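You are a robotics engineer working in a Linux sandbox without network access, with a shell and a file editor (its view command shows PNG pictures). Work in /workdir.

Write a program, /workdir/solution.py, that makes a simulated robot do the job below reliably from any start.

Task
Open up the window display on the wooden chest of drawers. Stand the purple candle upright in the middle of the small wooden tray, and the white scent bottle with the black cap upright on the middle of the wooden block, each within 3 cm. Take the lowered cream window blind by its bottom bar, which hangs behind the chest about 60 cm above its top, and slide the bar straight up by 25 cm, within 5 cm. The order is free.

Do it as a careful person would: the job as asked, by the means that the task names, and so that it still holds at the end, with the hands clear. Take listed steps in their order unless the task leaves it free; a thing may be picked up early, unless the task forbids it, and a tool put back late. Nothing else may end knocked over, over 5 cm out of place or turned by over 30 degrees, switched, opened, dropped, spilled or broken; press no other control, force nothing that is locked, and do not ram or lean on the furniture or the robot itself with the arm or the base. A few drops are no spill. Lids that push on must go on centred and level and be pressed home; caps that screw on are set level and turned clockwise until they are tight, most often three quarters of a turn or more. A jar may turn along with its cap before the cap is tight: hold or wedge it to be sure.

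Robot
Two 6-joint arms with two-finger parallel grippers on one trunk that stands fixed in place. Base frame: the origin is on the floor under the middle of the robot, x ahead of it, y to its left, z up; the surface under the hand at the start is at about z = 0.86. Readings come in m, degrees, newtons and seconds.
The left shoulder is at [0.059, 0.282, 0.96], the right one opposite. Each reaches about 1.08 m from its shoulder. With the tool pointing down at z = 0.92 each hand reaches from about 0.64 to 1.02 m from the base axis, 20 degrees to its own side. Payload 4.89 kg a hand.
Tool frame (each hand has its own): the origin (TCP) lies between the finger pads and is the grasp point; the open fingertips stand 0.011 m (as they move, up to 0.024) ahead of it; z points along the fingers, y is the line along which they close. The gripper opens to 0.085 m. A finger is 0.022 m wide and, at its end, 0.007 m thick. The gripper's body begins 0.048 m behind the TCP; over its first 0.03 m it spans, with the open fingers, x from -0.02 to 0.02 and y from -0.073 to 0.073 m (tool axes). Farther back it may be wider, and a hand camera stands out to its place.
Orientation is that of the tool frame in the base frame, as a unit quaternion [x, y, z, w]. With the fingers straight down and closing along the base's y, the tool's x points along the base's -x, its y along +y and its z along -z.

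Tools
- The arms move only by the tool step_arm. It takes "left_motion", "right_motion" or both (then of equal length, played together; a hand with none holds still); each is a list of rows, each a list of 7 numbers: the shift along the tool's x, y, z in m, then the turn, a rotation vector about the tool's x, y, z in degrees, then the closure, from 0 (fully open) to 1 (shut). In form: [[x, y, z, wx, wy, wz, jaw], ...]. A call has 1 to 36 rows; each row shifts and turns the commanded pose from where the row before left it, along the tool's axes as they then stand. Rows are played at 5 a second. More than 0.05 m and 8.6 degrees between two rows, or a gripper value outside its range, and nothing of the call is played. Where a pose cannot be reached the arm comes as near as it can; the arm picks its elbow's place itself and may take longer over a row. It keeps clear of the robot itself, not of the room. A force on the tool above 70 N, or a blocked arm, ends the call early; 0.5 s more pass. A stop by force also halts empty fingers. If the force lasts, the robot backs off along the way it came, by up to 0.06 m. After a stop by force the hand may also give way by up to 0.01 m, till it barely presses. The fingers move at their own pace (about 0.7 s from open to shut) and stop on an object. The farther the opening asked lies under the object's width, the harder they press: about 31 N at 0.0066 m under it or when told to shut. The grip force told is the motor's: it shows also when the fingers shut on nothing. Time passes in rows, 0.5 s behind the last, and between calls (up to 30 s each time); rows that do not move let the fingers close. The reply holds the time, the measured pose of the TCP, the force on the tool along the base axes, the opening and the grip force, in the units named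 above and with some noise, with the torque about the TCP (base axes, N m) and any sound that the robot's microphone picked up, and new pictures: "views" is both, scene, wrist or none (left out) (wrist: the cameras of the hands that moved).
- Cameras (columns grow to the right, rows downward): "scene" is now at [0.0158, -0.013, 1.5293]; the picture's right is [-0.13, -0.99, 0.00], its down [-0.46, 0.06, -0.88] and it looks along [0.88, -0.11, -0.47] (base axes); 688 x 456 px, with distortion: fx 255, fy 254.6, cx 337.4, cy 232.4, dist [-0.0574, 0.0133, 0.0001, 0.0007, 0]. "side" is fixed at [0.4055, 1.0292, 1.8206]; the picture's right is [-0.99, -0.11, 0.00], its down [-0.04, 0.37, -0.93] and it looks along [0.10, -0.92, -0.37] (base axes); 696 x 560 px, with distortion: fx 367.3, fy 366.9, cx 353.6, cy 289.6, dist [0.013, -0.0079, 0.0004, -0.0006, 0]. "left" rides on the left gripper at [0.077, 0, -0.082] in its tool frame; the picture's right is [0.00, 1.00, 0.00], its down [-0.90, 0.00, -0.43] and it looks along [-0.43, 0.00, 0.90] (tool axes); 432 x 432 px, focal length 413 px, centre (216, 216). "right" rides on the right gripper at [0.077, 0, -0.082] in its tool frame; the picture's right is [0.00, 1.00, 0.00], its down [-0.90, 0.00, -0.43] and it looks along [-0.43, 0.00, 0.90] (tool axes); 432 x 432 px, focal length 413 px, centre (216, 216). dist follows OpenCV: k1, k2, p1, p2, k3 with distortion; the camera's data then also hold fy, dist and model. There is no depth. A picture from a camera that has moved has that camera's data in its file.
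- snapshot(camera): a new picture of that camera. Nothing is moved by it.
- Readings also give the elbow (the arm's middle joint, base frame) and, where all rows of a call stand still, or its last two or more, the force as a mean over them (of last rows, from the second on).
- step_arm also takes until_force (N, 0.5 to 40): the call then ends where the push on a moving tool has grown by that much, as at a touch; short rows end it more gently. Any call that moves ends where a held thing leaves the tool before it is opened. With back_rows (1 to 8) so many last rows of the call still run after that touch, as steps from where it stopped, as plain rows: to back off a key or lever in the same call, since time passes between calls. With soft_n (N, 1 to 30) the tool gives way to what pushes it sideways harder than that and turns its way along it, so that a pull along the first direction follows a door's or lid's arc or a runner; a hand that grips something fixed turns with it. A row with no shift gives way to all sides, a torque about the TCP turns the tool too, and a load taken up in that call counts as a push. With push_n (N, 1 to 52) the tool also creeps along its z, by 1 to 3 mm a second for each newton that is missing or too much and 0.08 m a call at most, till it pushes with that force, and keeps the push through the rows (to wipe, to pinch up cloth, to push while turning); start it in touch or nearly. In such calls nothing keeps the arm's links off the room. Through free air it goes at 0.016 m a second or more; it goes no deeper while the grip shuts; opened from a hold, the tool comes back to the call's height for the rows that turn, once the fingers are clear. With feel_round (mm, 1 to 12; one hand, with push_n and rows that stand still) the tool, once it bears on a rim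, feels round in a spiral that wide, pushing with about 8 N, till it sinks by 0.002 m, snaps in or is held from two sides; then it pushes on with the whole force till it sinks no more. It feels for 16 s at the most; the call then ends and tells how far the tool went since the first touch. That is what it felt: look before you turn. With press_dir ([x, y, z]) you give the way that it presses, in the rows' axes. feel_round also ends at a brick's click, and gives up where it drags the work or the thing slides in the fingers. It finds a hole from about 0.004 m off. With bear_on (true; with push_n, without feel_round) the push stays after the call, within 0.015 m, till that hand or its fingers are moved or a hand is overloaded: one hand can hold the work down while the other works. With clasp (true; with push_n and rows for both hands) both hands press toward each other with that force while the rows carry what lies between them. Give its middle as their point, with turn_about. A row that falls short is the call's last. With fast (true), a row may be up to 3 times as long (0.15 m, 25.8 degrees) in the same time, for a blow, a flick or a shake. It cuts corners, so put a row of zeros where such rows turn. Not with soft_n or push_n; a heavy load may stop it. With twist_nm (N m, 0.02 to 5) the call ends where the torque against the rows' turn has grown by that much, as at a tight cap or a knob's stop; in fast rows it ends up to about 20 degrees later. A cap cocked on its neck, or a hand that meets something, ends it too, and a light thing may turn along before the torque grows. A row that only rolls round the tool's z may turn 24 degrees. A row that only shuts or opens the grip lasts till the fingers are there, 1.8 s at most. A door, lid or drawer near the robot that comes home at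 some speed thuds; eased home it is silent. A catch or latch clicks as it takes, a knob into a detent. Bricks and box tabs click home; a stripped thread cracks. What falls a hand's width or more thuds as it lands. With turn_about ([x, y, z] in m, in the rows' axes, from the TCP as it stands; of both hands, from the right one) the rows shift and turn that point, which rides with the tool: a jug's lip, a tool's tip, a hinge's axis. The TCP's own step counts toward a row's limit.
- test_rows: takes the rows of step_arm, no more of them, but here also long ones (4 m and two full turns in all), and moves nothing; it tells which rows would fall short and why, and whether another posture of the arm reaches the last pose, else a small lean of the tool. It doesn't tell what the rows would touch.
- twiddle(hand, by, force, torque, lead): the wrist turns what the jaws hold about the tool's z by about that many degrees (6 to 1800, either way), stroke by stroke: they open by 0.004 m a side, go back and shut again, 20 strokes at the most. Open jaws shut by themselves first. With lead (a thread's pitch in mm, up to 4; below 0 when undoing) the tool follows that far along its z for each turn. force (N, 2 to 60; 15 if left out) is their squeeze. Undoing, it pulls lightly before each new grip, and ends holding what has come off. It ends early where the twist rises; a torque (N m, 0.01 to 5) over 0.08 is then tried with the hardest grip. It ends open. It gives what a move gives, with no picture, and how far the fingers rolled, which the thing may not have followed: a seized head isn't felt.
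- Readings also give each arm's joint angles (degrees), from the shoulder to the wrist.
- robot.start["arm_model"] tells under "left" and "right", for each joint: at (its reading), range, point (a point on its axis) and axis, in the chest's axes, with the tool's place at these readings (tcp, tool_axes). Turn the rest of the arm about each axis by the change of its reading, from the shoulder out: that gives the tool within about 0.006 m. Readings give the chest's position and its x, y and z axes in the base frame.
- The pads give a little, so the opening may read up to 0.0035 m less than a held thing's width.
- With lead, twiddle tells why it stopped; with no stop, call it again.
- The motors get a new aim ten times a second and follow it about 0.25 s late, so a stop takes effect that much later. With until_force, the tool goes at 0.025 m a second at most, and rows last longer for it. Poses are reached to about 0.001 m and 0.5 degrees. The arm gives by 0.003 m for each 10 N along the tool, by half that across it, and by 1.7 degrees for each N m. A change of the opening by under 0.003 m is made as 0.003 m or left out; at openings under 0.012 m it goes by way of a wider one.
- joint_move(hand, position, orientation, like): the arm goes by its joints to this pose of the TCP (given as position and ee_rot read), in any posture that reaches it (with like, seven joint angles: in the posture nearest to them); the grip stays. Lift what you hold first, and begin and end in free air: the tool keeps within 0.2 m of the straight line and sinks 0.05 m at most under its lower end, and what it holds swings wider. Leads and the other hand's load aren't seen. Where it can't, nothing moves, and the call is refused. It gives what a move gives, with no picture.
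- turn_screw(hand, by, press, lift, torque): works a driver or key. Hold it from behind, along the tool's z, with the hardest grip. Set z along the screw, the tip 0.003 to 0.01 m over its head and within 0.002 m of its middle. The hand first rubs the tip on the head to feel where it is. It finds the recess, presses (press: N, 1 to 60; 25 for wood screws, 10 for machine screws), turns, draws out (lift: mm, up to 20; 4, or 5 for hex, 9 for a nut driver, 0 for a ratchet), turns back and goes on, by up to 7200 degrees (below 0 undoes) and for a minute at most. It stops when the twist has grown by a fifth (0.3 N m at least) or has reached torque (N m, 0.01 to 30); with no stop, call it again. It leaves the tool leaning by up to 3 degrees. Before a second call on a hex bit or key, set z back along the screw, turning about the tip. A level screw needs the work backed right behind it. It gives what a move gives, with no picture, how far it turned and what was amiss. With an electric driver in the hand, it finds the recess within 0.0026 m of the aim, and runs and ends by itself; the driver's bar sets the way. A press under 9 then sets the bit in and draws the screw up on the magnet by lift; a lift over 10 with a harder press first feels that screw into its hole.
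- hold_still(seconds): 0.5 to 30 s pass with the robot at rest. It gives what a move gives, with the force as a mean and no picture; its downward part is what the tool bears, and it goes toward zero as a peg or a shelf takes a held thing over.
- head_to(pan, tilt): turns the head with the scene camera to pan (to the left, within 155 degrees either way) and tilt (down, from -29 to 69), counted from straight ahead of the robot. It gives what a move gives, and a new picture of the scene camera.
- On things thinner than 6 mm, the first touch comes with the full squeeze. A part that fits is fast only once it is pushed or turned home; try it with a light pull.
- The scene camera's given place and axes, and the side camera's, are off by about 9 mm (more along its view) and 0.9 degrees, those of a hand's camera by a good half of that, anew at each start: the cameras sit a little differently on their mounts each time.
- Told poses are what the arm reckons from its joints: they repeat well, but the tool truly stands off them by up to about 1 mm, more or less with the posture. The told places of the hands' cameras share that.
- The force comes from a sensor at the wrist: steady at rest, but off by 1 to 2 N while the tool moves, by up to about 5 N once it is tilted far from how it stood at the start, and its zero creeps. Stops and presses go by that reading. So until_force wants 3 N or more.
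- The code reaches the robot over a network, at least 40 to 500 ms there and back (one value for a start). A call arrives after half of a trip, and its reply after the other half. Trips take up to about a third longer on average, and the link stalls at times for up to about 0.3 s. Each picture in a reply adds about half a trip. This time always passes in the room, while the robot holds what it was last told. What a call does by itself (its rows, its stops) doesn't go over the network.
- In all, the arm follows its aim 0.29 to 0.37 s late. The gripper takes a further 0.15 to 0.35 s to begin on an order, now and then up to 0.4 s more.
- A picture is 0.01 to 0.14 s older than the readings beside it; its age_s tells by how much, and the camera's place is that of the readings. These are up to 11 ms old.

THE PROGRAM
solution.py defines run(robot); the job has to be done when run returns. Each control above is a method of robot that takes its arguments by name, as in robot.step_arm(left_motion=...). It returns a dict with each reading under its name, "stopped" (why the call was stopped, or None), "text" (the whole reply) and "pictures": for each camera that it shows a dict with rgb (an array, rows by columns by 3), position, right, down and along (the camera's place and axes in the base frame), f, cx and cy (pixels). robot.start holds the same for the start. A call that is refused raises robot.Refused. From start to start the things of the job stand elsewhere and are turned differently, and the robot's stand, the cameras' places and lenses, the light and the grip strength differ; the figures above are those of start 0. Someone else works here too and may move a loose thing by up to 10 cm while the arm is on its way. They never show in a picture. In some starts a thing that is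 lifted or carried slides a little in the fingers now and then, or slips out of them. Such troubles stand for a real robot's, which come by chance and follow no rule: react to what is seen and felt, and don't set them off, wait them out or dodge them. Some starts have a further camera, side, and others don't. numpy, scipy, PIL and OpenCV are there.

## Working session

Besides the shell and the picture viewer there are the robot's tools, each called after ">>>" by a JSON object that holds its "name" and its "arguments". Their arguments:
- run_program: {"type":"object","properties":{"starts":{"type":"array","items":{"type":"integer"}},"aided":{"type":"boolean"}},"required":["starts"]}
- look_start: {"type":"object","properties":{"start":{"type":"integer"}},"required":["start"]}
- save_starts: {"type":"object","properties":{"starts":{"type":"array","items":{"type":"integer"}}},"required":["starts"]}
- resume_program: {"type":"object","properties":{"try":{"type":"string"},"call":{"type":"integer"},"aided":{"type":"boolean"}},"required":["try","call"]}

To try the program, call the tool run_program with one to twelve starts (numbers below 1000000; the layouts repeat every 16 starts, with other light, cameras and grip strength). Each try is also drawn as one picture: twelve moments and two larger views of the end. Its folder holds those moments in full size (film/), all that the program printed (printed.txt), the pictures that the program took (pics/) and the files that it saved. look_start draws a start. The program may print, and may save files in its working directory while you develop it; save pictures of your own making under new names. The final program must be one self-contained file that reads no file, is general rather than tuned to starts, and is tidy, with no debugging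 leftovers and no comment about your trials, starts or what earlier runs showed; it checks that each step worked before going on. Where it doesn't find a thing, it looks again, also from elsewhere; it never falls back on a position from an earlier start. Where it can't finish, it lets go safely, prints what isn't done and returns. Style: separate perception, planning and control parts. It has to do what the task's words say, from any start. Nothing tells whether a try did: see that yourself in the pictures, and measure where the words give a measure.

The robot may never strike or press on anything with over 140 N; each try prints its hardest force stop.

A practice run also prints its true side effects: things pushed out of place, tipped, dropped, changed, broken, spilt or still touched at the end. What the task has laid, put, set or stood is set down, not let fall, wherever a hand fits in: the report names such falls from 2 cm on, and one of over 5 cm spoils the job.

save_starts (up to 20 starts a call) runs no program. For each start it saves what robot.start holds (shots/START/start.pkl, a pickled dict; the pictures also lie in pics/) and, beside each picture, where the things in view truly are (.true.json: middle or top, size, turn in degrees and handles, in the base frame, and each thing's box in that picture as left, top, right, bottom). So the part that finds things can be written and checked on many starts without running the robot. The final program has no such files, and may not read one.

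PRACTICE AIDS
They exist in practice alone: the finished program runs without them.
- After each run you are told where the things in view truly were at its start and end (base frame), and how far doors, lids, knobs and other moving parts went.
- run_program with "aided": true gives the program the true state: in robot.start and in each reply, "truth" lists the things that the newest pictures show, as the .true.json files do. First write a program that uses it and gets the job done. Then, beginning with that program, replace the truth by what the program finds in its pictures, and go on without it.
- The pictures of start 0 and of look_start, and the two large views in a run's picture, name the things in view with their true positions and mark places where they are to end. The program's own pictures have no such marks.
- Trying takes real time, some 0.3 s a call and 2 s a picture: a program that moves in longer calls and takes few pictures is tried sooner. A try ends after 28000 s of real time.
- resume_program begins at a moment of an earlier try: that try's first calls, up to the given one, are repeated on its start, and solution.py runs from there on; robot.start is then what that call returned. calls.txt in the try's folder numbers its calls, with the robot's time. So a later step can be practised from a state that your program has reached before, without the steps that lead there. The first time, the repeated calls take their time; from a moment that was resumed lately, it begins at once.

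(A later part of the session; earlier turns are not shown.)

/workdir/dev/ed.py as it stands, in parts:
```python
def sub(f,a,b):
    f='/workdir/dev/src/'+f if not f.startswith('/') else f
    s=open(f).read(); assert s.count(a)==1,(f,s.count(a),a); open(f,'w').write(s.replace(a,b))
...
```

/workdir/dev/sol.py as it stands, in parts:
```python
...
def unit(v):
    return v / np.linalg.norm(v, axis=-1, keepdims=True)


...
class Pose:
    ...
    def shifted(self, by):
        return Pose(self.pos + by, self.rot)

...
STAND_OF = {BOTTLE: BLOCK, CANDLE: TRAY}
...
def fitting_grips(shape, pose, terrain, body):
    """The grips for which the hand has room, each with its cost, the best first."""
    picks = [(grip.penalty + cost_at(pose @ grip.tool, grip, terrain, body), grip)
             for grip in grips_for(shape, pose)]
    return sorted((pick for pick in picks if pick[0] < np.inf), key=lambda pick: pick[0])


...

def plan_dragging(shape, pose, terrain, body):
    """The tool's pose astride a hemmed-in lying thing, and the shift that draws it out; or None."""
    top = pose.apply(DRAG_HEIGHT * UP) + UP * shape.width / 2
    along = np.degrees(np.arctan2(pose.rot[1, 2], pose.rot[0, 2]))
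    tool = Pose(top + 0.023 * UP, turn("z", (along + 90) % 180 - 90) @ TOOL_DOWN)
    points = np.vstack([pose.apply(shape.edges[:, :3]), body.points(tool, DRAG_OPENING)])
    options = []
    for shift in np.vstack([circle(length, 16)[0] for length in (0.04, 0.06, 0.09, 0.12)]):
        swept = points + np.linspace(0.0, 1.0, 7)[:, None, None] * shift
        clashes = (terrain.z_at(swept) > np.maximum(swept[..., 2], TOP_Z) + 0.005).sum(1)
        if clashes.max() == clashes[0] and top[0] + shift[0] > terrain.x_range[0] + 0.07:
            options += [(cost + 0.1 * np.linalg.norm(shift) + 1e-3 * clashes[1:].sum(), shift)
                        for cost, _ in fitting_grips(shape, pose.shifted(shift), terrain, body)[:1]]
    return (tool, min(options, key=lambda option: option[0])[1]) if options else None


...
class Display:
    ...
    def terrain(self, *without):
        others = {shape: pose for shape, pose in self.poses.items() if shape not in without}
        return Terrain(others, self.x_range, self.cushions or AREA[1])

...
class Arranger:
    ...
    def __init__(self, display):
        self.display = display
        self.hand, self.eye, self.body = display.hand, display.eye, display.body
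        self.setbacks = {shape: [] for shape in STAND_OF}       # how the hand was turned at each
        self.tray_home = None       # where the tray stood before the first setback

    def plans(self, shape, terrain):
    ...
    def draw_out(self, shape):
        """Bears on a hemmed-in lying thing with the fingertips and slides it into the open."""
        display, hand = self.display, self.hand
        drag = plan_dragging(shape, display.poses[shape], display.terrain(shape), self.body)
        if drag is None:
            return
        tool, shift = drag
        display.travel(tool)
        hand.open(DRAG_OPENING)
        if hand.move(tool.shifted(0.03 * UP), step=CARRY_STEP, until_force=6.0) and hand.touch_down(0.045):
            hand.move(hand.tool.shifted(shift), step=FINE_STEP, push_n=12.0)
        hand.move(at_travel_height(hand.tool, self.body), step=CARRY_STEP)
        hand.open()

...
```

```bash
cd /workdir; cat dev/src/20_perception.py
```

```text
# ---------------------------------------------------------------------------
# Perception
# ---------------------------------------------------------------------------

DIRECTIONS = 12     # edge directions told apart
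FOUND = 0.48        # least match that counts as a sighting
CONFIRMED = 0.38    # least match for a fallen thing where it was seen before
SURE = 0.58         # a match so good that other ways of lying need no trying
UPRIGHT = 7.0       # degrees of tilt up to which a thing is taken to stand
FALLEN_TURNS = np.vstack([turn("z", np.arange(0.0, 360.0, 20.0)) @ turn("y", 90.0), turn("y", [180.0])])


def log_colour(rgb, blur=0.8):
    """Per pixel: log of red over green, of blue over green, and of green."""
    logs = np.log(cv2.GaussianBlur(rgb.astype(np.float32), (0, 0), blur) + 8.0)
    return logs[..., 0] - logs[..., 1], logs[..., 2] - logs[..., 1], logs[..., 1]


class View:
    """A picture, the camera that took it, and the pixels that the hand hides."""

    def __init__(self, picture, correction=None):
        self.rgb = picture["rgb"]
        axes = np.array([picture["right"], picture["down"], picture["along"]]).T
        self.camera = Pose(np.array(picture["position"]), Rotation.from_matrix(axes).as_matrix())
        if correction is not None:
            self.camera = self.camera @ correction
        self.focal = picture["f"]
        self.centre = np.array([picture["cx"], picture["cy"]])
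        self.clear = np.ones(self.rgb.shape[:2], np.uint8)
        self.wood = None
        self._maps = {}

    def project(self, points):
        local = (points - self.camera.pos) @ self.camera.rot
        xy = np.clip(local[..., :2] / np.maximum(local[..., 2:], 1e-3), -3.0, 3.0)
        return xy * self.focal + self.centre

    def without(self, solids):
        """The same view, less the pixels that these solids cover."""
        view = copy.copy(self)
        view.clear = self.clear.copy()
        for points in solids:
            hull = cv2.convexHull(self.project(points).round().astype(np.int32))
            cv2.fillConvexPoly(view.clear, hull, 0)
            cv2.polylines(view.clear, [hull], True, 0, 3)
        return view

    def before(self, point, solids):
        """Those of the solids that rise above a point on the camera's side of it."""
        return [solid for solid in solids if solid[:, 2].max() > point[2]
                and (solid.mean(0) - point)[:2] @ (self.camera.pos - point)[:2] > 0]

    def frames(self, pixels):
        rows, columns = self.clear.shape
        u, v = pixels[..., 0], pixels[..., 1]
        return (u >= 1) & (u < columns - 2) & (v >= 1) & (v < rows - 2)

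    def shows(self, pixels):
        inside = self.frames(pixels)
        u, v = (pixels[..., 0] * inside).astype(int), (pixels[..., 1] * inside).astype(int)
        return inside & (self.clear[v, u] > 0)

    def sample(self, image, points):
        """The image's values at a 2-d grid of points, nan where they don't show."""
        pixels = self.project(points).astype(np.float32)
        values = cv2.remap(image, pixels[..., 0], pixels[..., 1], cv2.INTER_LINEAR)
        values[~self.shows(pixels)] = np.nan
        return values

    def wood_colour(self):
        """The colour of the chest's top, to which all other colours are referred."""
        xs, ys = np.meshgrid(np.arange(*AREA[0], 0.005), np.arange(*AREA[1], 0.005))
        points = np.dstack([xs, ys, np.full_like(xs, TOP_Z)])
        red, blue, _ = (self.sample(c, points) for c in log_colour(self.rgb))
        brown = red - blue > np.nanpercentile(red - blue, 55)
        return np.median(red[brown]), np.median(blue[brown])

    def colours(self):
        """How well each pixel matches each of COLOURS, from 0 to 1."""
        red, blue, light = log_colour(self.rgb)
        red, blue = red - self.wood[0], blue - self.wood[1]
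        wood = ramp(abs(red), 0.14, 0.08) * ramp(abs(blue), 0.17, 0.1)
        light = light - np.median(light[wood > 0.5] if (wood > 0.5).mean() > 0.02 else light)
        grey = ramp(blue - red, 0.12, 0.28) * ramp(blue + red, 0.26, 0.14)
        maps = {
            "black": ramp(light, -0.1, -0.35) * ramp(blue - red, 0.0, 0.12) * ramp(red, 0.03, -0.03),
            "white": grey * ramp(light, -0.45, -0.1),
            "pale": ramp(blue - red, 0.0, 0.18) * ramp(blue + red, 0.26, 0.14) * ramp(light, -0.8, -0.4),
            "gold": ramp(blue, 0.0, -0.15) * ramp(red, 0.2, 0.1),
            "purple": ramp(blue + red, 0.08, 0.25) * ramp(blue - red - 0.5 * light, 0.25, 0.38),
            "mauve": ramp(blue + red, 0.1, 0.17),
            "wax": ramp(blue + red, 0.18, 0.11) * ramp(red, 0.0, -0.07),
            "orange": ramp(red - blue, -0.04, 0.1) * ramp(blue + red, 0.2, 0.1),
            "amber": ramp(red - blue, 0.15, 0.45),
            "shade": ramp(red - blue, 0.0, 0.15) * ramp(light, -0.1, -0.4),
            "wood": wood,
        }
        return np.array([maps[name] for name in COLOURS], np.float32)

    def edges(self):
        """For each direction, how clearly an edge runs that way, from 0 to 1."""
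        red, blue, _ = log_colour(self.rgb, 1.2)
        gradients = [[weight * cv2.Sobel(channel, cv2.CV_32F, dx, 1 - dx) / 8 for dx in (1, 0)]
                     for channel, weight in ((log_colour(self.rgb)[2], 1.0), (red, 2.5), (blue, 2.0))]
        strengths = []
        for angle in np.arange(DIRECTIONS) * np.pi / DIRECTIONS:
            across = np.sqrt(sum((gy * np.cos(angle) - gx * np.sin(angle)) ** 2 for gx, gy in gradients))
            strengths.append(across / (across + 0.04))
        strengths = np.array(strengths, np.float32)
        return np.maximum(strengths - 0.7 * np.roll(strengths, DIRECTIONS // 2, axis=0), 0.0)

    def maps(self, slack):
        """Edge and colour maps that forgive a miss of about `slack` pixels."""
        if slack not in self._maps:
            if slack == 0:
                self._maps[0] = self.edges(), self.colours()
            else:
                edges, colours = self.maps(0)
                kernel = cv2.getStructuringElement(cv2.MORPH_ELLIPSE, (slack + 1, slack + 1))
                self._maps[slack] = (
                    np.array([cv2.GaussianBlur(cv2.dilate(m, kernel), (0, 0), slack / 2) for m in edges]),
                    np.array([cv2.GaussianBlur(m, (0, 0), slack / 3) for m in colours]))
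        return self._maps[slack]


def look_up(maps, layer, pixels):
    """Bilinear values of maps[layer] at the pixels."""
    _, rows, columns = maps.shape
    u, v = np.clip(pixels[..., 0], 0, columns - 1.001), np.clip(pixels[..., 1], 0, rows - 1.001)
    iu, iv = u.astype(int), v.astype(int)
    du, dv = u - iu, v - iv
    at, flat = (layer * rows + iv) * columns + iu, maps.ravel()
    return ((flat[at] * (1 - du) + flat[at + 1] * du) * (1 - dv)
            + (flat[at + columns] * (1 - du) + flat[at + columns + 1] * du) * dv)


def evidence(shape, view, positions, rotations, slack):
    """What a view shows of the shape in each of many poses.

    Gives the part of its edges that is in sight, the edges' summed match and their
    number, and for each colour the spots' summed match and their weight.
    """
    distance = np.linalg.norm(positions.mean(0) - view.camera.pos)
    pixels_off = slack * view.focal / distance
    edge_maps, colour_maps = view.maps(0 if pixels_off < 1.4 else 2 ** round(np.log2(min(pixels_off, 32))))
    eyes = np.einsum("nji,nj->ni", rotations, view.camera.pos - positions)

    def pixels_of(points):
        return view.project(points @ rotations.transpose(0, 2, 1) + positions[:, None])

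    def facing(points, normals):
        return (eyes @ normals.T - (points * normals).sum(1)) / np.linalg.norm(eyes, axis=1)[:, None]

    points, tangents, face_a, face_b, kind = np.split(shape.edges, (3, 6, 9, 12), axis=1)
    front_a, front_b = facing(points, face_a) > 0, facing(points, face_b) > 0
    due = np.choose(kind[:, 0].astype(int), [front_a | front_b, front_a ^ front_b, front_a & front_b])
    due &= shape.exposed(points, eyes)
    pixels = pixels_of(points)
    run = pixels_of(points + 1e-3 * tangents) - pixels
    direction = np.round(np.arctan2(run[..., 1], run[..., 0]) * DIRECTIONS / np.pi).astype(int)
    seen = due & view.shows(pixels)
    edge_hits = (look_up(edge_maps, direction % DIRECTIONS, pixels) * seen).sum(1)

    points, normals, colour = np.split(shape.spots, (3, 6), axis=1)
    colour = colour[:, 0].astype(int)
    pixels = pixels_of(points)
    weight = ramp(facing(points, normals), 0.05, 0.5) * shape.exposed(points, eyes) * view.shows(pixels)
    member = np.eye(len(COLOURS))[colour]
    return (seen.sum(1) / (due.sum(1) + 1e-9), edge_hits, seen.sum(1),
            (look_up(colour_maps, colour, pixels) * weight) @ member, weight @ member)


def match(shape, views, positions, rotations, slack):
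    """How well the shape fits the views in each of many poses, from 0 to 1.

    A pose loses if it is mostly out of sight, if the shape's first mark doesn't show, or
    if any of its marks isn't where it should show.
    """
    scores = []
    for i in range(0, len(positions), 1500):
        parts = [evidence(shape, view, positions[i:i + 1500], rotations[i:i + 1500], slack) for view in views]
        in_sight = np.max([part[0] for part in parts], axis=0)
        edge_hits, edges, colour_hits, weights = map(sum, zip(*[part[1:] for part in parts]))
        colours, counts = colour_hits / (weights + 1e-9), np.minimum(weights / 3, 1.0)
        colour_match = (colours * counts).sum(1) / np.maximum(counts.sum(1), 1.0)
        marked = counts[:, shape.marks[0]] * (1 - counts * ramp(colours, 0.4, 0.0))[:, shape.marks].min(1)
        scores.append(np.sqrt(edge_hits / (edges + 2) * colour_match * marked) * ramp(in_sight, 0.0, 0.7))
    return np.concatenate(scores)


@dataclass
class Sighting:
    pose: Pose
    score: float


def refine(shape, views, pose, shift, spin, rounds=14):
    """Improves a pose by trying ever smaller changes of it.

    shift (m) and spin (degrees) give the first changes' size along and about x, y and z.
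    """
    random = np.random.default_rng(0)
    spread = np.r_[shift, np.radians(spin)]
    place, rot = shape.place(pose), pose.rot
    for _ in range(rounds):
        changes = random.standard_normal((90, 6)) * spread
        changes = np.vstack([changes, -changes])
        rotations = Rotation.from_rotvec(changes[:, 3:]).as_matrix() @ rot
        positions = shape.positions(place + changes[:, :3], rotations)
        scores = match(shape, views, positions, rotations, slack=0.7 * spread[:3].max())
        best = changes[np.argsort(-scores)[:18]]
        place = place + best[:, :3].mean(0)
        rot = Rotation.from_rotvec(best[:, 3:].mean(0)).as_matrix() @ rot
        spread = 0.35 * spread + 0.65 * best.std(0)
    pose = Pose(shape.positions(place, rot), rot)
    return Sighting(pose, match(shape, views, pose.pos[None], rot[None], slack=0.001)[0])


def search(shape, views, rotations, area, ground_z, keep=4, step=0.012):
    """The best few poses for the shape within an area, turned in any of the given ways.

    ground_z gives, for places on the chest, the z at which the shape would rest there.
    """
    xs, ys = np.meshgrid(np.arange(*area[0], step), np.arange(*area[1], step))
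    places = np.c_[xs.ravel(), ys.ravel(), np.zeros(xs.size)]
    places[:, 2] = ground_z(places)
    middles = places + UP * shape.height / 2
    places = places[np.any([view.frames(view.project(middles)) for view in views], axis=0)]
    if not len(places):
        return []
    rots = np.tile(rotations, (len(places), 1, 1))
    positions = shape.positions(np.repeat(places, len(rotations), axis=0), rots)
    scores = match(shape, views, positions, rots, slack=0.6 * step)
    found = []
    for _ in range(keep):
        best = np.argmax(scores)
        found.append(refine(shape, views, Pose(positions[best], rots[best]),
                            (step / 2, step / 2, 0.0), (0.0, 0.0, 8.0), rounds=10))
        alike = (rots[:, :, 0] @ rots[best, :, 0] > 0.9) & (rots[:, :, 2] @ rots[best, :, 2] > 0.9)
        scores[alike & (np.linalg.norm(positions - positions[best], axis=1) < 0.025)] = -1.0
    return found


def upright_turns(shape):
    return turn("z", np.arange(0.0, shape.symmetry or 1, 12.0))


def best_of(sightings):
    return max(sightings, key=lambda sighting: sighting.score, default=None)


def pose_if_found(sighting, least=FOUND):
    return sighting.pose if sighting and sighting.score > least else None


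def around(point, reach):
    return (point[0] - reach, point[0] + reach), (point[1] - reach, point[1] + reach)


def find_stand(shape, views, area):
    """The pose of the tray or the block, or None."""
    return pose_if_found(best_of(search(shape, views, upright_turns(shape), area, lambda places: TOP_Z)))


def fit_any_way(shape, views, poses):
    """The best fit, tilted in any way, that is reached from one of the poses."""
    return best_of(refine(shape, views, pose, shift, (spin,) * 3, rounds=24) for pose in poses
                   for shift, spin in (((0.004, 0.004, 0.0), 6.0), ((0.012, 0.012, 0.01), 18.0)))


def find_loose(shape, views, area, ground, least=FOUND):
    """The pose of the candle or the bottle, be it standing, leaning or lying; or None."""
    guesses = search(shape, views, upright_turns(shape), area, ground.z_at)
    if not guesses:
        return None
    best = best_of(refine(shape, views, guess.pose, (0.002, 0.002, 0.003), (3.0, 3.0, 3.0))
                   for guess in guesses)
    if best.score < SURE or best.pose.tilt > UPRIGHT:
        guesses = guesses[:2] + search(shape, views, FALLEN_TURNS, area, ground.z_at)
        best = best_of([best, fit_any_way(shape, views, [guess.pose for guess in guesses])])
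        end_for_end = best.pose @ Pose(shape.height * UP, turn("y", 180.0))
        best = best_of([best, fit_any_way(shape, views, [end_for_end])])
    pose = pose_if_found(best, least)
    if pose is None or pose.tilt > UPRIGHT:
        return pose
    x, y, _ = shape.middle(pose)
    floor = ground.z_at(pose.pos)
    foot = np.array([x, y, floor if abs(floor - pose.pos[2]) < 0.015 else pose.pos[2]])
    return refine(shape, views, Pose(foot, turn("z", pose.yaw)), (0.002, 0.002, 0.0), (0.0, 0.0, 2.0)).pose


def find_again(shape, views, last):
    """The pose of a thing that may have been shifted and turned, but not tilted; or None.

    Of a thing that is partly hidden, only a clearly better match counts as a move.
    """
    place = shape.place(last)
    turns = upright_turns(shape) if last.tilt < UPRIGHT else turn("z", (-15.0, 0.0, 15.0))
    here = refine(shape, views, last, (0.003, 0.003, 0.0), (0.0, 0.0, 3.0))
    elsewhere = best_of(search(shape, views, turns @ last.rot, around(place, 0.12), lambda places: place[2]))
    if elsewhere and elsewhere.score > here.score + 0.05:
        return pose_if_found(elsewhere)
    return pose_if_found(here, FOUND if last.tilt < UPRIGHT else CONFIRMED)


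def find_cushions(views, x_range, y_inside):
    """The y of the cushions' inner edges, to the right and to the left of y_inside."""
    ys = np.arange(*AREA[1], 0.004)
    grid_x, grid_y = np.meshgrid(np.arange(*x_range, 0.004), ys)
    points = np.dstack([grid_x, grid_y, np.full_like(grid_x, TOP_Z + CUSHION_SEAM)])
    wood = np.ma.masked_invalid([view.sample(view.maps(0)[1][COLOURS.index("wood")], points)
                                 for view in views]).max(0)
    covered = ((wood < 0.4).sum(1).filled(0) > 0.3 * wood.count(1)) & (wood.count(1) > 15)
    covered = np.convolve(covered, np.ones(5), "same") >= 3
    return (ys[covered & (ys < y_inside)].max(initial=ys[0]),
            ys[covered & (ys > y_inside)].min(initial=ys[-1]))


def camera_correction(view, tool):
    """Where the hand camera truly sits, relative to its told place.

    Taken from the open fingertips, which stand dark against the plain blind.
    Returns None when they don't show as expected.
    """
    grey = cv2.resize(view.rgb.astype(np.float32).mean(2), None, fx=4, fy=4)
    rows, columns = grey.shape
    backdrop = np.median(grey[3 * rows // 4:, 2 * columns // 5:3 * columns // 5])
    _, _, boxes, _ = cv2.connectedComponentsWithStats((grey < 0.7 * backdrop).astype(np.uint8))
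    tips = []
    for side in (-1, 1):
        fingers = [box for box in boxes[1:] if box[1] > rows / 2 and box[3] > rows / 8
                   and np.sign(box[0] + box[2] / 2 - columns / 2) == side]
        if not fingers:
            return None
        left, top, width, _, _ = max(fingers, key=lambda box: box[4])
        tips.append([left + width * (side < 0), top])
    tips = np.array(tips) / 4 - 0.5
    # The points of each fingertip that bound its outline inward and toward the camera.
    inner = view.camera.inverse().apply(tool.apply([[-0.007, y, 0.01] for y in (-0.0427, 0.0427)]))
    outer = view.camera.inverse().apply(tool.apply([[0.0083, y, 0.01] for y in (-0.046, 0.046)]))

    def as_pose(x):
        return Pose(x[:3], turn("z", np.degrees(x[3])))

    def misfit(x):
        a, b = as_pose(x).inverse().apply(inner), as_pose(x).inverse().apply(outer)
        return (np.c_[a[:, 0] / a[:, 2], b[:, 1] / b[:, 2]] * view.focal + view.centre - tips).ravel()

    solution = least_squares(misfit, np.zeros(4), x_scale=0.01).x
    plausible = np.abs(solution[:3]).max() < 0.035 and abs(solution[3]) < np.radians(3.0)
    return as_pose(solution) if plausible else None


def bar_profile(view):
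    """Upward slopes of sight, and how clearly a long level edge lies at each."""
    slopes = np.arange(1.0, -0.6, -0.002)
    sideways, upward = np.meshgrid(np.linspace(-0.4, 0.4, 160), slopes)
    points = view.camera.pos + np.dstack([np.ones_like(upward), sideways, upward])
    rows = np.ma.masked_invalid([view.sample(c, points) for c in log_colour(view.rgb)])
    shown = rows[0].count(axis=1) > 60
    change = np.ma.median(rows[:, 2:] - rows[:, :-2], axis=2).filled(0.0) / 2
    strength = np.r_[0.0, np.linalg.norm(change * [[2.0], [2.0], [1.0]], axis=0), 0.0] * shown
    return slopes[::-1], strength[::-1]


def find_bar(views):
    """The middle of the blind's handle, or None.

    The bar is the highest pair of long level edges, under the plain cloth; the
    views from different heights give its distance.
    """
    xs, zs = np.meshgrid(np.arange(0.5, 1.0, 0.001), np.arange(1.25, 1.9, 0.0005))
    fits = []
    for view in views:
        slopes, strength = bar_profile(view)
        strength = cv2.GaussianBlur(strength[:, None], (1, 0), 0, sigmaY=1.2)[:, 0]
        strength = strength / (strength + 0.012)
        anything_above = np.maximum.accumulate(strength[::-1])[::-1]

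        def slope(dx, dz):
            return (zs + dz - view.camera.pos[2]) / np.maximum(xs + dx - view.camera.pos[0], 0.01)

        top = np.maximum(slope(BAR_FRONT, BAR_TOP), slope(BAR_BACK, BAR_TOP))
        bottom = np.minimum(slope(BAR_FRONT, BAR_BOTTOM), slope(BAR_BACK, BAR_BOTTOM))
        fits.append(np.interp(slope(BAR_FRONT, BAR_TOP), slopes, strength)
                    + np.interp(bottom, slopes, strength)
                    - 1.5 * np.interp(top + 0.02, slopes, anything_above))
    best = np.unravel_index(np.argmax(sum(fits)), xs.shape)
    if min(fit[best] for fit in fits) < 0.4:
        return None
    y = find_handle(views, xs[best], zs[best])
    return None if y is None else np.array([xs[best], y, zs[best]])


def find_handle(views, x, z):
    """Where along the bar its otherwise even face is broken by the handle."""
    step = 0.001
    ys = np.arange(*AREA[1], step)
    grid_y, grid_z = np.meshgrid(ys, z + np.arange(BAR_BOTTOM + 0.003, BAR_TOP - 0.003, step))
    points = np.dstack([np.full_like(grid_y, x + BAR_FRONT), grid_y, grid_z])
    unevenness = []
    for view in views:
        face = np.ma.masked_invalid(view.sample(log_colour(view.rgb)[2], points))
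        change = face[2:] - face[:-2]
        change -= np.ma.median(change, axis=1)[:, None]
        unevenness.append(np.minimum(abs(change), 0.05).mean(0))
    unevenness = np.ma.array(unevenness).mean(0)
    if not unevenness.count():
        return None
    level = np.ma.median(unevenness)
    length = round(HANDLE_LENGTH / step)
    response = np.convolve(unevenness.filled(level), np.ones(length) / length, "same")
    best = np.argmax(response)
    return ys[best] if response[best] > max(1.6 * level, level + 0.006) else None
```

```bash
cd /workdir; cat dev/tr.sh; dev/tr.sh 016_start73 1 900 "no room" | grep -E "plan_drag|find_loose bottle|choose|Setback" | cut -c1-220 | head -50; ls runs/016_start73
```

```text
#!/bin/bash
# compact trace: tr.sh run from to [marker]
grep -vE "scores|find_stand|hindrance|follow |find_bar|correction|cushions" runs/$1/trace.txt | sed -E "s/ step_arm [0-9.]+//; s/\['left'\] //; s/ \([0-9.]+s\)//; s/stopped in row/ST/; s/\(left hand\): //; s/, /,/g; s/  +/ /g; s/ q \[[^]]*\]//; s/the force on the tool/F/" | cut -c1-170 | awk "/${4:-choose_plan}/{f=1} f" | sed -n "${2:-1},${3:-60}p"
PRINT Setback: the hand has no room at the bottle; looking again.
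 plan_dragging bottle -> [P([0.4125 0.1464 0.941 ] yaw -152 tilt 180 az 0),[-0.0153 0.037 0. ]]
 find_loose bottle -> P([0.4535 0.1624 0.9094] yaw 6 tilt 104 az -155)
 find_loose bottle -> P([0.4515 0.1663 0.8904] yaw 121 tilt 90 az -153)
PRINT Setback: the hand has no room at the bottle; looking again.
 plan_dragging bottle -> [P([0.4121 0.1466 0.9412] yaw -153 tilt 180 az 0),[-0.0153 0.037 0. ]]
 find_loose bottle -> P([0.4523 0.162 0.9088] yaw 7 tilt 103 az -155)
 find_loose bottle -> P([0.4517 0.1662 0.8902] yaw 116 tilt 90 az -154)
PRINT Setback: the hand has no room at the bottle; looking again.
 plan_dragging bottle -> [P([0.4121 0.1471 0.9407] yaw -154 tilt 180 az 0),[-0.0153 0.037 0. ]]
 find_loose bottle -> P([0.4528 0.1623 0.9089] yaw 7 tilt 103 az -156)
 find_loose bottle -> P([0.4518 0.1657 0.889 ] yaw 131 tilt 89 az -155)
PRINT Setback: the hand has no room at the bottle; looking again.
 plan_dragging bottle -> [P([0.4118 0.1475 0.9402] yaw -155 tilt 180 az 0),[0. 0.04 0. ]]
 find_loose bottle -> P([0.4504 0.165 0.9154] yaw -34 tilt 104 az -155)
 find_loose bottle -> P([0.4531 0.1642 0.8877] yaw -131 tilt 89 az -157)
PRINT Setback: the hand has no room at the bottle; looking again.
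 plan_dragging bottle -> [P([0.4126 0.1471 0.9389] yaw -157 tilt 180 az 0),[-0.0153 0.037 0. ]]
 find_loose bottle -> P([0.4523 0.1626 0.9088] yaw 8 tilt 103 az -157)
 find_loose bottle -> P([0.4525 0.1647 0.8888] yaw 129 tilt 89 az -157)
PRINT Setback: the hand has no room at the bottle; looking again.
 plan_dragging bottle -> [P([0.4119 0.1476 0.94 ] yaw -157 tilt 180 az 0),[-0.04 0. 0. ]]
 find_loose bottle -> P([0.4151 0.1651 0.9024] yaw 22 tilt 100 az -156)
 find_loose bottle -> P([0.4159 0.1645 0.8883] yaw -69 tilt 90 az -158)
 choose_plan bottle -> Plan(w 0.055 pick P([0.3517 0.1386 0.897 ] yaw -157 tilt 165 az 16) place P([0.4911 0.0507 1.0193] yaw -110 tilt 105 az -110) cost 0.0294)
 find_loose bottle -> P([0.4905 0.0388 0.95 ] yaw 67 tilt 0 az 0)
 find_loose bottle -> P([0.4883 0.0408 0.95 ] yaw 67 tilt 0 az 0)
calls.txt
film
film.png
log.pkl
pics
printed.txt
solution.py
trace.txt
```

```bash
cd /workdir; dev/tr.sh 016_start73 1 45 "no room"; ls runs/016_start73/pics | tail -50 | tr '\n' ' '
```

```text
PRINT Setback: the hand has no room at the bottle; looking again.
147 [0.3738,0.0414,1.1878] F [0.5,0.4,-0.4] w 0.0852 0.0 
 plan_dragging bottle -> [P([0.4125 0.1464 0.941 ] yaw -152 tilt 180 az 0),[-0.0153 0.037 0. ]]
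148 [0.4126,0.1465,1.1321] F [0.4,-0.3,-0.8] w 0.0852 0.1 
149 [0.4125,0.1464,1.1324] F [0.4,-0.4,-0.7] w 0.03 0.1 
150 [0.4116,0.146,0.9706] F [-0.1,0.3,0.0] w 0.03 0.1 
151 [0.4121,0.1461,0.9379] F [0.6,-0.4,-0.1] w 0.03 0.0 ST 11 F changed by as muc
152 [0.3971,0.1806,0.9408] F [-1.4,-7.8,19.7] w 0.032 4.7 
153 [0.3981,0.1794,1.1247] F [0.2,0.0,-1.0] w 0.03 0.0 
154 [0.398,0.1795,1.1247] F [0.0,-0.1,-0.8] w 0.0852 0.1 
 draw_out bottle -> None
155 [0.298,0.3192,1.3503] F [0.4,-0.3,-0.6] w 0.0852 0.0 
156 PIC 52 [('candle',[0.597,0.256,0.906],0),('bottle',[0.393,0.139,0.887],90)]
157 [0.2962,0.0799,1.3505] F [1.0,0.5,-0.9] w 0.0852 0.0 
158 PIC 53 [('candle',[0.597,0.256,0.906],0),('bottle',[0.393,0.139,0.887],90)]
 find_loose candle -> P([0.6021 0.2548 0.86 ] yaw -17 tilt 0 az 0)
 find_loose bottle -> P([0.4535 0.1624 0.9094] yaw 6 tilt 104 az -155)
159 [0.4251,-0.0255,1.1344] F [0.0,-0.4,-0.6] w 0.0852 0.1 
160 PIC 54 [('candle',[0.597,0.256,0.906],0),('bottle',[0.393,0.139,0.887],90)]
161 [0.263,0.0422,1.133] F [1.3,0.7,-0.2] w 0.0852 0.1 
162 PIC 55 [('candle',[0.597,0.256,0.906],0),('bottle',[0.393,0.139,0.887],90)]
163 [0.2617,0.2289,1.1333] F [-0.4,0.3,-0.9] w 0.0852 0.1 
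164 PIC 56 [('candle',[0.597,0.256,0.906],0),('bottle',[0.393,0.139,0.887],90)]
165 [0.4252,0.2962,1.1334] F [-0.2,0.5,-1.3] w 0.0852 0.0 
166 PIC 57 [('candle',[0.597,0.256,0.906],0),('bottle',[0.393,0.139,0.887],90)]
 find_loose bottle -> P([0.4515 0.1663 0.8904] yaw 121 tilt 90 az -153)
167 [0.5678,0.094,1.1406] F [0.7,0.2,-1.0] w 0.0852 0.0 
168 PIC 58 [('candle',[0.597,0.256,0.906],0),('bottle',[0.393,0.139,0.887],90)]
169 [0.4675,0.1615,1.1414] F [0.6,0.4,-0.4] w 0.0852 0.1 
170 PIC 59 [('candle',[0.597,0.256,0.906],0),('bottle',[0.393,0.139,0.887],90)]
171 [0.4679,0.3485,1.1413] F [0.7,0.3,-0.6] w 0.0852 0.0 
172 PIC 60 [('candle',[0.597,0.256,0.906],0),('bottle',[0.393,0.139,0.887],90)]
173 [0.568,0.4152,1.1425] F [-0.5,-0.3,-1.0] w 0.0852 0.1 
174 PIC 61 [('candle',[0.597,0.256,0.906],0),('bottle',[0.393,0.139,0.887],90)]
 find_loose candle -> P([0.5982 0.2555 0.864 ] yaw -11 tilt 0 az 0)
175 [0.3742,0.0413,1.1857] F [0.5,0.3,-0.3] w 0.0852 0.0 
176 PIC 62 [('candle',[0.597,0.256,0.906],0),('bottle',[0.393,0.139,0.887],90)]
 find_again block -> P([0.4883 0.0432 0.86 ] yaw 15 tilt 0 az 0)
PRINT Setback: the hand has no room at the bottle; looking again.
177 [0.3744,0.0418,1.1859] F [0.4,0.2,-0.4] w 0.0852 0.0 
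 plan_dragging bottle -> [P([0.4121 0.1466 0.9412] yaw -153 tilt 180 az 0),[-0.0153 0.037 0. ]]
178 [0.4123,0.1456,1.1324] F [-0.4,0.4,-0.8] w 0.0852 0.1 
179 [0.4125,0.1455,1.1323] F [-0.3,0.7,-0.6] w 0.03 0.0 
180 [0.4132,0.1461,0.9713] F [0.1,0.1,-0.5] w 0.03 0.0 
181 [0.4131,0.1459,0.9377] F [0.3,-0.1,0.4] w 0.0304 0.0 ST 11 F changed by as muc
342_left.json 342_left.png 344_left.json 344_left.png 355_left.json 355_left.png 357_left.json 357_left.png 359_left.json 359_left.png 361_left.json 361_left.png 363_left.json 363_left.png 365_left.json 365_left.png 368_left.json 368_left.png 370_left.json 370_left.png 372_left.json 372_left.png 374_left.json 374_left.png 376_left.json 376_left.png 381_left.json 381_left.png 386_left.json 386_left.png 393_left.json 393_left.png 395_left.json 395_left.png 397_left.json 397_left.png 399_left.json 399_left.png 401_left.json 401_left.png 403_left.json 403_left.png 405_left.json 405_left.png 407_left.json 407_left.png 409_left.json 409_left.png 412_left.json 412_left.png 
```

```bash
cd /workdir; ls runs/016_start73/pics | grep png | sed -n 50,64p | tr '\n' ' '; python3 -c "
import cv2,glob,numpy as np
fs=sorted(glob.glob('runs/016_start73/pics/*_left.png'))
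ims=[cv2.imread(f) for f in fs[52:58]]
cv2.imwrite('/tmp/m.png',np.vstack([np.hstack(ims[:3]),np.hstack(ims[3:])]))
"
```

```text
166_left.png 168_left.png 171_left.png 173_left.png 175_left.png 177_left.png 180_left.png 191_left.png 193_left.png 196_left.png 198_left.png 200_left.png 202_left.png 205_left.png 207_left.png 
```

View /tmp/m.png

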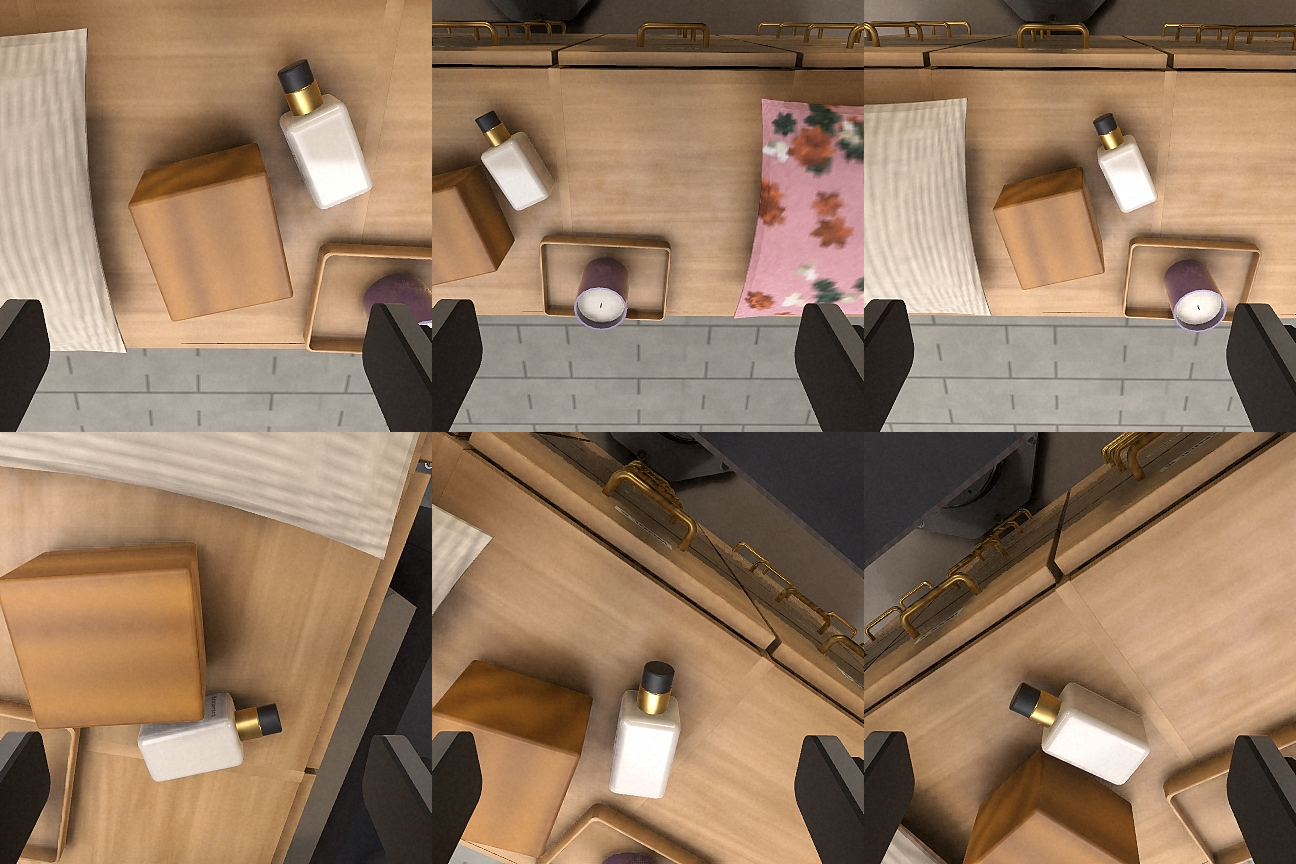

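```bash
cd /workdir; dev/tr.sh 016_start73 1 900 "no room" | grep -A6 "plan_dragging" | grep -vE "w 0.0852" | cut -c1-120; for r in runs/01[2-5]*; do grep -c plan_dragging $r/trace.txt | sed "s|^|$r |" ; done | grep -v " 0$"
```

```text
 plan_dragging bottle -> [P([0.4125 0.1464 0.941 ] yaw -152 tilt 180 az 0),[-0.0153 0.037 0. ]]
149 [0.4125,0.1464,1.1324] F [0.4,-0.4,-0.7] w 0.03 0.1 
150 [0.4116,0.146,0.9706] F [-0.1,0.3,0.0] w 0.03 0.1 
151 [0.4121,0.1461,0.9379] F [0.6,-0.4,-0.1] w 0.03 0.0 ST 11 F changed by as muc
152 [0.3971,0.1806,0.9408] F [-1.4,-7.8,19.7] w 0.032 4.7 
153 [0.3981,0.1794,1.1247] F [0.2,0.0,-1.0] w 0.03 0.0 
--
 plan_dragging bottle -> [P([0.4121 0.1466 0.9412] yaw -153 tilt 180 az 0),[-0.0153 0.037 0. ]]
179 [0.4125,0.1455,1.1323] F [-0.3,0.7,-0.6] w 0.03 0.0 
180 [0.4132,0.1461,0.9713] F [0.1,0.1,-0.5] w 0.03 0.0 
181 [0.4131,0.1459,0.9377] F [0.3,-0.1,0.4] w 0.0304 0.0 ST 11 F changed by as muc
182 [0.3984,0.1804,0.9413] F [-0.8,-8.0,19.2] w 0.0324 5.4 
183 [0.3991,0.1786,1.1252] F [0.5,0.8,-0.8] w 0.0304 0.0 
--
 plan_dragging bottle -> [P([0.4121 0.1471 0.9407] yaw -154 tilt 180 az 0),[-0.0153 0.037 0. ]]
209 [0.4116,0.1474,1.1316] F [0.5,0.1,-0.6] w 0.0304 0.0 
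210 [0.4123,0.1463,0.9705] F [0.7,0.0,0.2] w 0.0304 0.0 
211 [0.4129,0.146,0.9377] F [-0.4,-0.9,0.8] w 0.0304 0.1 ST 11 F changed by as muc
212 [0.3986,0.1804,0.9408] F [-0.8,-7.3,20.6] w 0.0324 4.8 
213 [0.3997,0.1784,1.1255] F [0.0,0.4,-0.8] w 0.0304 0.0 
--
 plan_dragging bottle -> [P([0.4118 0.1475 0.9402] yaw -155 tilt 180 az 0),[0. 0.04 0. ]]
238 [0.4108,0.1481,1.1317] F [0.3,-0.2,-0.5] w 0.0848 0.0 
239 [0.4108,0.1478,1.1318] F [0.6,-0.3,-0.7] w 0.03 0.0 
240 [0.412,0.148,0.9698] F [0.1,1.0,0.1] w 0.03 0.0 
241 [0.4126,0.1476,0.9379] F [0.1,0.3,0.3] w 0.03 0.0 ST 11 F changed by as muc
242 [0.4121,0.1857,0.9374] F [-3.2,-6.9,11.7] w 0.0312 3.1 
243 [0.4129,0.1855,1.1277] F [0.9,0.1,-0.3] w 0.03 0.0 
--
 plan_dragging bottle -> [P([0.4126 0.1471 0.9389] yaw -157 tilt 180 az 0),[-0.0153 0.037 0. ]]
269 [0.4127,0.1476,1.1328] F [-0.3,0.6,-0.7] w 0.03 0.1 
270 [0.4123,0.1472,0.9686] F [0.3,-0.1,-0.2] w 0.03 0.1 
271 [0.4128,0.1473,0.9379] F [-0.7,-0.2,0.8] w 0.03 0.0 ST 11 F changed by as muc
272 [0.3985,0.1816,0.9414] F [-0.9,-5.7,19.4] w 0.0324 4.7 
273 [0.3992,0.1805,1.1249] F [-0.5,0.9,-0.4] w 0.0304 0.1 
--
 plan_dragging bottle -> [P([0.4119 0.1476 0.94 ] yaw -157 tilt 180 az 0),[-0.04 0. 0. ]]
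299 [0.4108,0.1478,1.1318] F [0.7,0.4,-0.8] w 0.0296 0.1 
300 [0.4121,0.1473,0.9695] F [-0.5,0.4,-0.4] w 0.0296 0.1 
301 [0.4125,0.147,0.9378] F [0.2,0.5,0.2] w 0.0296 0.1 ST 11 F changed by as muc
302 [0.3757,0.1467,0.9377] F [6.1,-0.2,13.5] w 0.0308 2.2 
303 [0.3725,0.1481,1.126] F [-0.4,0.8,-0.1] w 0.0296 0.1 
runs/013_start37 1
runs/014_start49 1
runs/014_start55 2grep: runs/012_start37/trace.txt: No such file or directory
```

```bash
cd /workdir; for r in 013_start37 014_start49 014_start55; do echo == $r; dev/tr.sh $r 1 900 "no room" | grep -A16 "plan_dragging" | grep -E "plan_drag|find_loose|w 0.0[23]" | cut -c1-120; done; cat dev/mc.py; cat dev/drop_part.py
```

```text
== 013_start37
 plan_dragging bottle -> [P([0.498 0.0604 0.938 ] yaw -172 tilt 180 az 0),[0. 0.03 0. ]]
115 [0.4987,0.061,1.1319] F [-0.7,-0.5,0.4] w 0.03 0.0 
116 [0.4975,0.0601,0.9677] F [0.0,-0.9,0.6] w 0.03 0.1 
117 [0.4976,0.06,0.938] F [-0.3,-0.7,1.3] w 0.03 0.3 ST 10 F changed by as muc
118 [0.4979,0.0892,0.9376] F [-1.6,-4.1,11.1] w 0.0312 1.6 
119 [0.4976,0.088,1.1277] F [-0.2,-0.7,-0.6] w 0.03 0.0 
 find_loose candle -> P([0.648 0.3759 0.86 ] yaw 18 tilt 0 az 0)
 find_loose bottle -> P([0.5365 0.1007 0.9105] yaw 5 tilt 105 az -170)
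== 014_start49
 plan_dragging candle -> [P([0.7037 0.3475 0.9741] yaw 98 tilt 180 az 0),[-0.0554 0.023 0. ]]
151 [0.704,0.3471,1.1319] F [-0.2,0.3,0.4] w 0.0304 0.1 
152 [0.7039,0.3472,1.004] F [-0.4,0.4,0.8] w 0.0304 0.0 
153 [0.7044,0.3475,0.9727] F [-0.1,0.7,1.1] w 0.0304 0.2 ST 11 F changed by as muc
154 [0.648,0.3693,0.9683] F [-0.2,-1.4,6.7] w 0.0304 0.2 
155 [0.6493,0.3703,1.1287] F [-0.3,-0.1,-0.1] w 0.0304 0.0 
 find_loose candle -> P([0.6824 0.389 0.896 ] yaw -55 tilt 73 az -82)
 find_loose bottle -> P([0.4352 0.0826 0.95 ] yaw 30 tilt 0 az 0)
== 014_start55
 plan_dragging candle -> [P([0.4049 0.2261 0.9604] yaw 99 tilt 180 az 0),[-0.03 0. 0. ]]
129 [0.4047,0.2258,1.1326] F [1.5,0.8,-0.1] w 0.03 0.2 
130 [0.4054,0.2255,0.9902] F [1.3,0.2,0.0] w 0.03 0.0 
131 [0.4056,0.2253,0.9548] F [2.0,-0.7,1.7] w 0.03 0.1 ST 12 F changed by as muc
132 [0.3753,0.2245,0.9538] F [1.8,-2.4,5.7] w 0.0315 0.8 
133 [0.3758,0.225,1.1303] F [1.6,0.1,-0.5] w 0.03 0.1 
 find_loose candle -> P([0.3975 0.2696 0.9006] yaw 167 tilt 92 az -79)
 find_loose bottle -> P([0.6161 0.0374 0.95 ] yaw -23 tilt 0 az 0)
 plan_dragging candle -> [P([0.4046 0.2285 0.9602] yaw 99 tilt 180 az 0),[-0.03 0. 0. ]]
160 [0.4044,0.2292,1.1321] F [0.7,1.1,0.6] w 0.0303 0.0 
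161 [0.4055,0.2287,0.9908] F [0.7,0.4,0.6] w 0.0303 0.1 
162 [0.406,0.2286,0.9545] F [1.0,0.5,0.1] w 0.0303 0.0 ST 12 F changed by as muc
163 [0.3762,0.2276,0.9537] F [2.8,-3.1,6.1] w 0.0321 1.2 
164 [0.3767,0.2284,1.1304] F [0.9,0.3,0.3] w 0.0303 0.0 
 find_loose candle -> P([0.3858 0.2692 0.904 ] yaw 176 tilt 94 az -80)
 find_loose bottle -> P([0.6159 0.0373 0.95 ] yaw -22 tilt 0 az 0)
"""offline: which lying states have a plan"""
import os; os.environ['OMP_NUM_THREADS']='1'; os.environ['OPENBLAS_NUM_THREADS']='1'
import sys,collections; sys.path.insert(0,'/workdir/dev')
from off import *
from ev3 import handle
from multiprocessing import Pool
st=pickle.load(open(sorted(glob.glob('/workdir/shots/*/start.pkl'))[0],'rb')); body=ArmBody(st)
def ok(plans): 
    return next((p for p in plans if max(body.strain(backed_off(t,STANDOFF)) for t in (p.pick,p.place))<.6),None)
def job(name):
    R=Run(name); T=R.truth(6); h=handle(name); rng=np.random.default_rng(int(name.split('start')[1])); out=[]
    D=Display(None,None,body,h); D.poses={SH[k]:tpose(T[k],SH[k]) for k in SH}; D.cushions=(h[1]-.315,h[1]+.215)
    for sh in (CANDLE,BOTTLE):
        te=D.terrain(sh); D.cushions=(h[1]-.335,h[1]+.235); real=D.terrain(sh); D.cushions=(h[1]-.315,h[1]+.215); n=0
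        while n<int(sys.argv[1]):
            a,b=D.poses[sh].pos,D.seat(sh); c=a+(b-a)*rng.uniform(.3,1)+np.r_[rng.normal(0,.06,2),0]; c[2]=TOP_Z
            rot=turn('z',rng.uniform(0,360))@turn('y',90); pose=Pose(sh.positions(c,rot),rot)
            pts=pose.apply(sh.edges[:,:3])
            if (real.z_at(pts)-pts[:,2]).max()>.0065 or c[0]<te.x_range[0]+.03: continue
            n+=1; seat=D.seat(sh); t=time.process_time()
            def kind(pose): return 'direct' if ok(plan_moves(sh,pose,standing_on(seat),te,body)) else 'lay' if ok(plan_laying(sh,pose,seat,te,body)) else None
            k=kind(pose)
            if k is None:
                d=plan_dragging(sh,pose,te,body); k='NONE' if d is None else 'drag+'+str(kind(pose.shifted(d[1])))
            out.append((name,sh.name,k,pose,time.process_time()-t))
    return out
if __name__=='__main__':
    names=[d.split('/')[-1] for d in sorted(glob.glob('/workdir/runs/00[78]_*'))[:16]]
    with Pool(2) as p: out=sum(p.map(job,names),[])
    print(sorted(collections.Counter((o[1],o[2]) for o in out).items()),'max time',max(o[4] for o in out))
    pickle.dump(out,open('/tmp/mc.pkl','wb'))
    for o in out:
        if 'NONE' in o[2].upper(): print(o[0],o[1],o[2],SH[o[1]].middle(o[3]),fp(o[3])[-8:])

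# ---- injected drops (practice only)
_MODE='@MODE@'
_carry=Arranger.carry; _done=set()
def _drop(self,shape,grip,place):
    if shape in _done: return _carry(self,shape,grip,place)
    _done.add(shape); h=self.hand
    rng=np.random.default_rng(int(abs(h.robot.start['pictures']['left']['rgb'][::7,::7].astype(int).sum()))+len(_done))
    way,_=plan_carry(shape,grip,h.tool,place,self.display.terrain(shape),self.body)
    st=STAND_OF[shape]; inv=self.display.poses[st].inverse(); half=np.array([.1,.07]) if st is TRAY else np.array([.065,.06])
    d=np.array([(abs(inv.apply(w.pos)[:2])-half).max() for w in way])
    if _MODE=='push':
        if shape is BOTTLE: return _carry(self,shape,grip,place)
        # shove the tray with the carried candle, then let the candle go
        t=h.tool.shifted(.006*UP); d=unit((place.pos-t.pos)*[1,1,0]); s=0
        while (abs(inv.apply(t.pos+d*s)[:2])-half).max()>.038: s+=.002
        h.move(t,t.shifted(d*(s+.05)),t.shifted(d*(s+.03)),step=.01); h.open(grip.width+.02)
    elif _MODE=='edge':
        want=rng.uniform(-.03,.03) if st is TRAY else rng.uniform(-.004,.03)
        k=int(np.argmin(abs(d-want))); rows=h.rows(way[:k+1],CARRY_STEP); n=len(rows); rows=h.rows(way[:k+2],CARRY_STEP)
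        h.play(rows[:n]); h.open(grip.width+.02)
    else:
        te=self.display.terrain(shape)
        for _ in range(300):
            k=rng.integers(len(way)); az=rng.uniform(0,360); R=turn('z',az)@turn('y',55)@turn('z',-az)
            base=way[k].pos+np.r_[rng.normal(0,.04,2),0]; t=Pose(base,R@turn('z',az+rng.choice([0,180]))@TOOL_DOWN)
            pts=(t@grip.tool.inverse()).apply(np.vstack(shape.solids)); t=t.shifted(UP*rise_needed(pts,te,.01,.004,.004))
            top=(t@grip.tool.inverse()).apply(UP*.13)
            if (t@grip.tool.inverse()).pos[2]<TOP_Z+.06 and top[0]>te.x_range[0]+.07 and t.pos[0]>te.x_range[0]+.07 and cost_at(t,grip,te,self.body)<1 and h.reaches(t.shifted(.03*UP),t): break
        _carry(self,shape,grip,t); h.move(t,step=.01); h.open(grip.width+.02)
    _t('DROPPED',shape.name,_f(h.tool)); raise Setback('injected drop')
Arranger.carry=_drop
```

```bash
cd /workdir; cp -r dev/src dev/src_v6; cat dev/ed.py; cd dev; python3 - <<'E'
from ed import *
sub(L,'''def plan_dragging(shape, pose, terrain, body):
    """The tool's pose astride a hemmed-in lying thing, and the shift that draws it out; or None."""
''','''def plan_dragging(shape, pose, terrain, body, tried=()):
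    """The tool's pose astride a hemmed-in lying thing, and the shift that draws it out; or None.

    Shifts along the thing, which can't roll it, come first, and ones like those tried come last.
    """
''')
sub(L,'''            options += [(cost + 0.1 * np.linalg.norm(shift) + 1e-3 * clashes[1:].sum(), shift)
                        for cost, _ in fitting_grips(shape, pose.shifted(shift), terrain, body)[:1]]
''','''            effort = (0.1 * np.linalg.norm(shift) + 0.2 * abs(shift @ tool.rot[:, 1])
                      + 1e-3 * clashes[1:].sum() + 0.02 * sum(unit(shift) @ unit(old) > 0.7 for old in tried))
            options += [(cost + effort, shift)
                        for cost, _ in fitting_grips(shape, pose.shifted(shift), terrain, body)[:1]]
''')
sub(J,'''        drag = plan_dragging(shape, display.poses[shape], display.terrain(shape), self.body)
        if drag is None:
            return
        tool, shift = drag
''','''        pose, terrain = display.poses[shape], display.terrain(shape)
        drag = plan_dragging(shape, pose, terrain, self.body, self.drags[shape])
        if drag is None:
            return
        tool, shift = drag
        self.drags[shape].append(shift)
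''')
sub(J,'''        self.tray_home = None       # where the tray stood before the first setback
''','''        self.drags = {shape: [] for shape in STAND_OF}          # the shifts by which it was dragged
        self.tray_home = None       # where the tray stood before the first setback
''')
E
cd ..; awk 'length>110 {print FILENAME": "FNR": "length}' dev/src/*.py; cat dev/build.py
```

```text
def sub(f,a,b):
    f='/workdir/dev/src/'+f if not f.startswith('/') else f
    s=open(f).read(); assert s.count(a)==1,(f,s.count(a),a); open(f,'w').write(s.replace(a,b))
H,S,P,L,C,J='00_head.py','10_shapes.py','20_perception.py','30_planning.py','40_control.py','50_job.py'
dev/src/10_shapes.py: 94: 113
dev/src/50_job.py: 92: 111
dev/src/50_job.py: 99: 115
dev/src/50_job.py: 210: 117
import glob,sys
src=''.join(open(f).read() for f in sorted(glob.glob('/workdir/dev/src/*.py'))).rstrip()+'\n'
open('/workdir/dev/sol.py','w').write(src)
if len(sys.argv)>1:
    if sys.argv[1]!='final': src+=open('/workdir/dev/'+sys.argv[1]+'.py').read()
    open('/workdir/solution.py','w').write(src)
```

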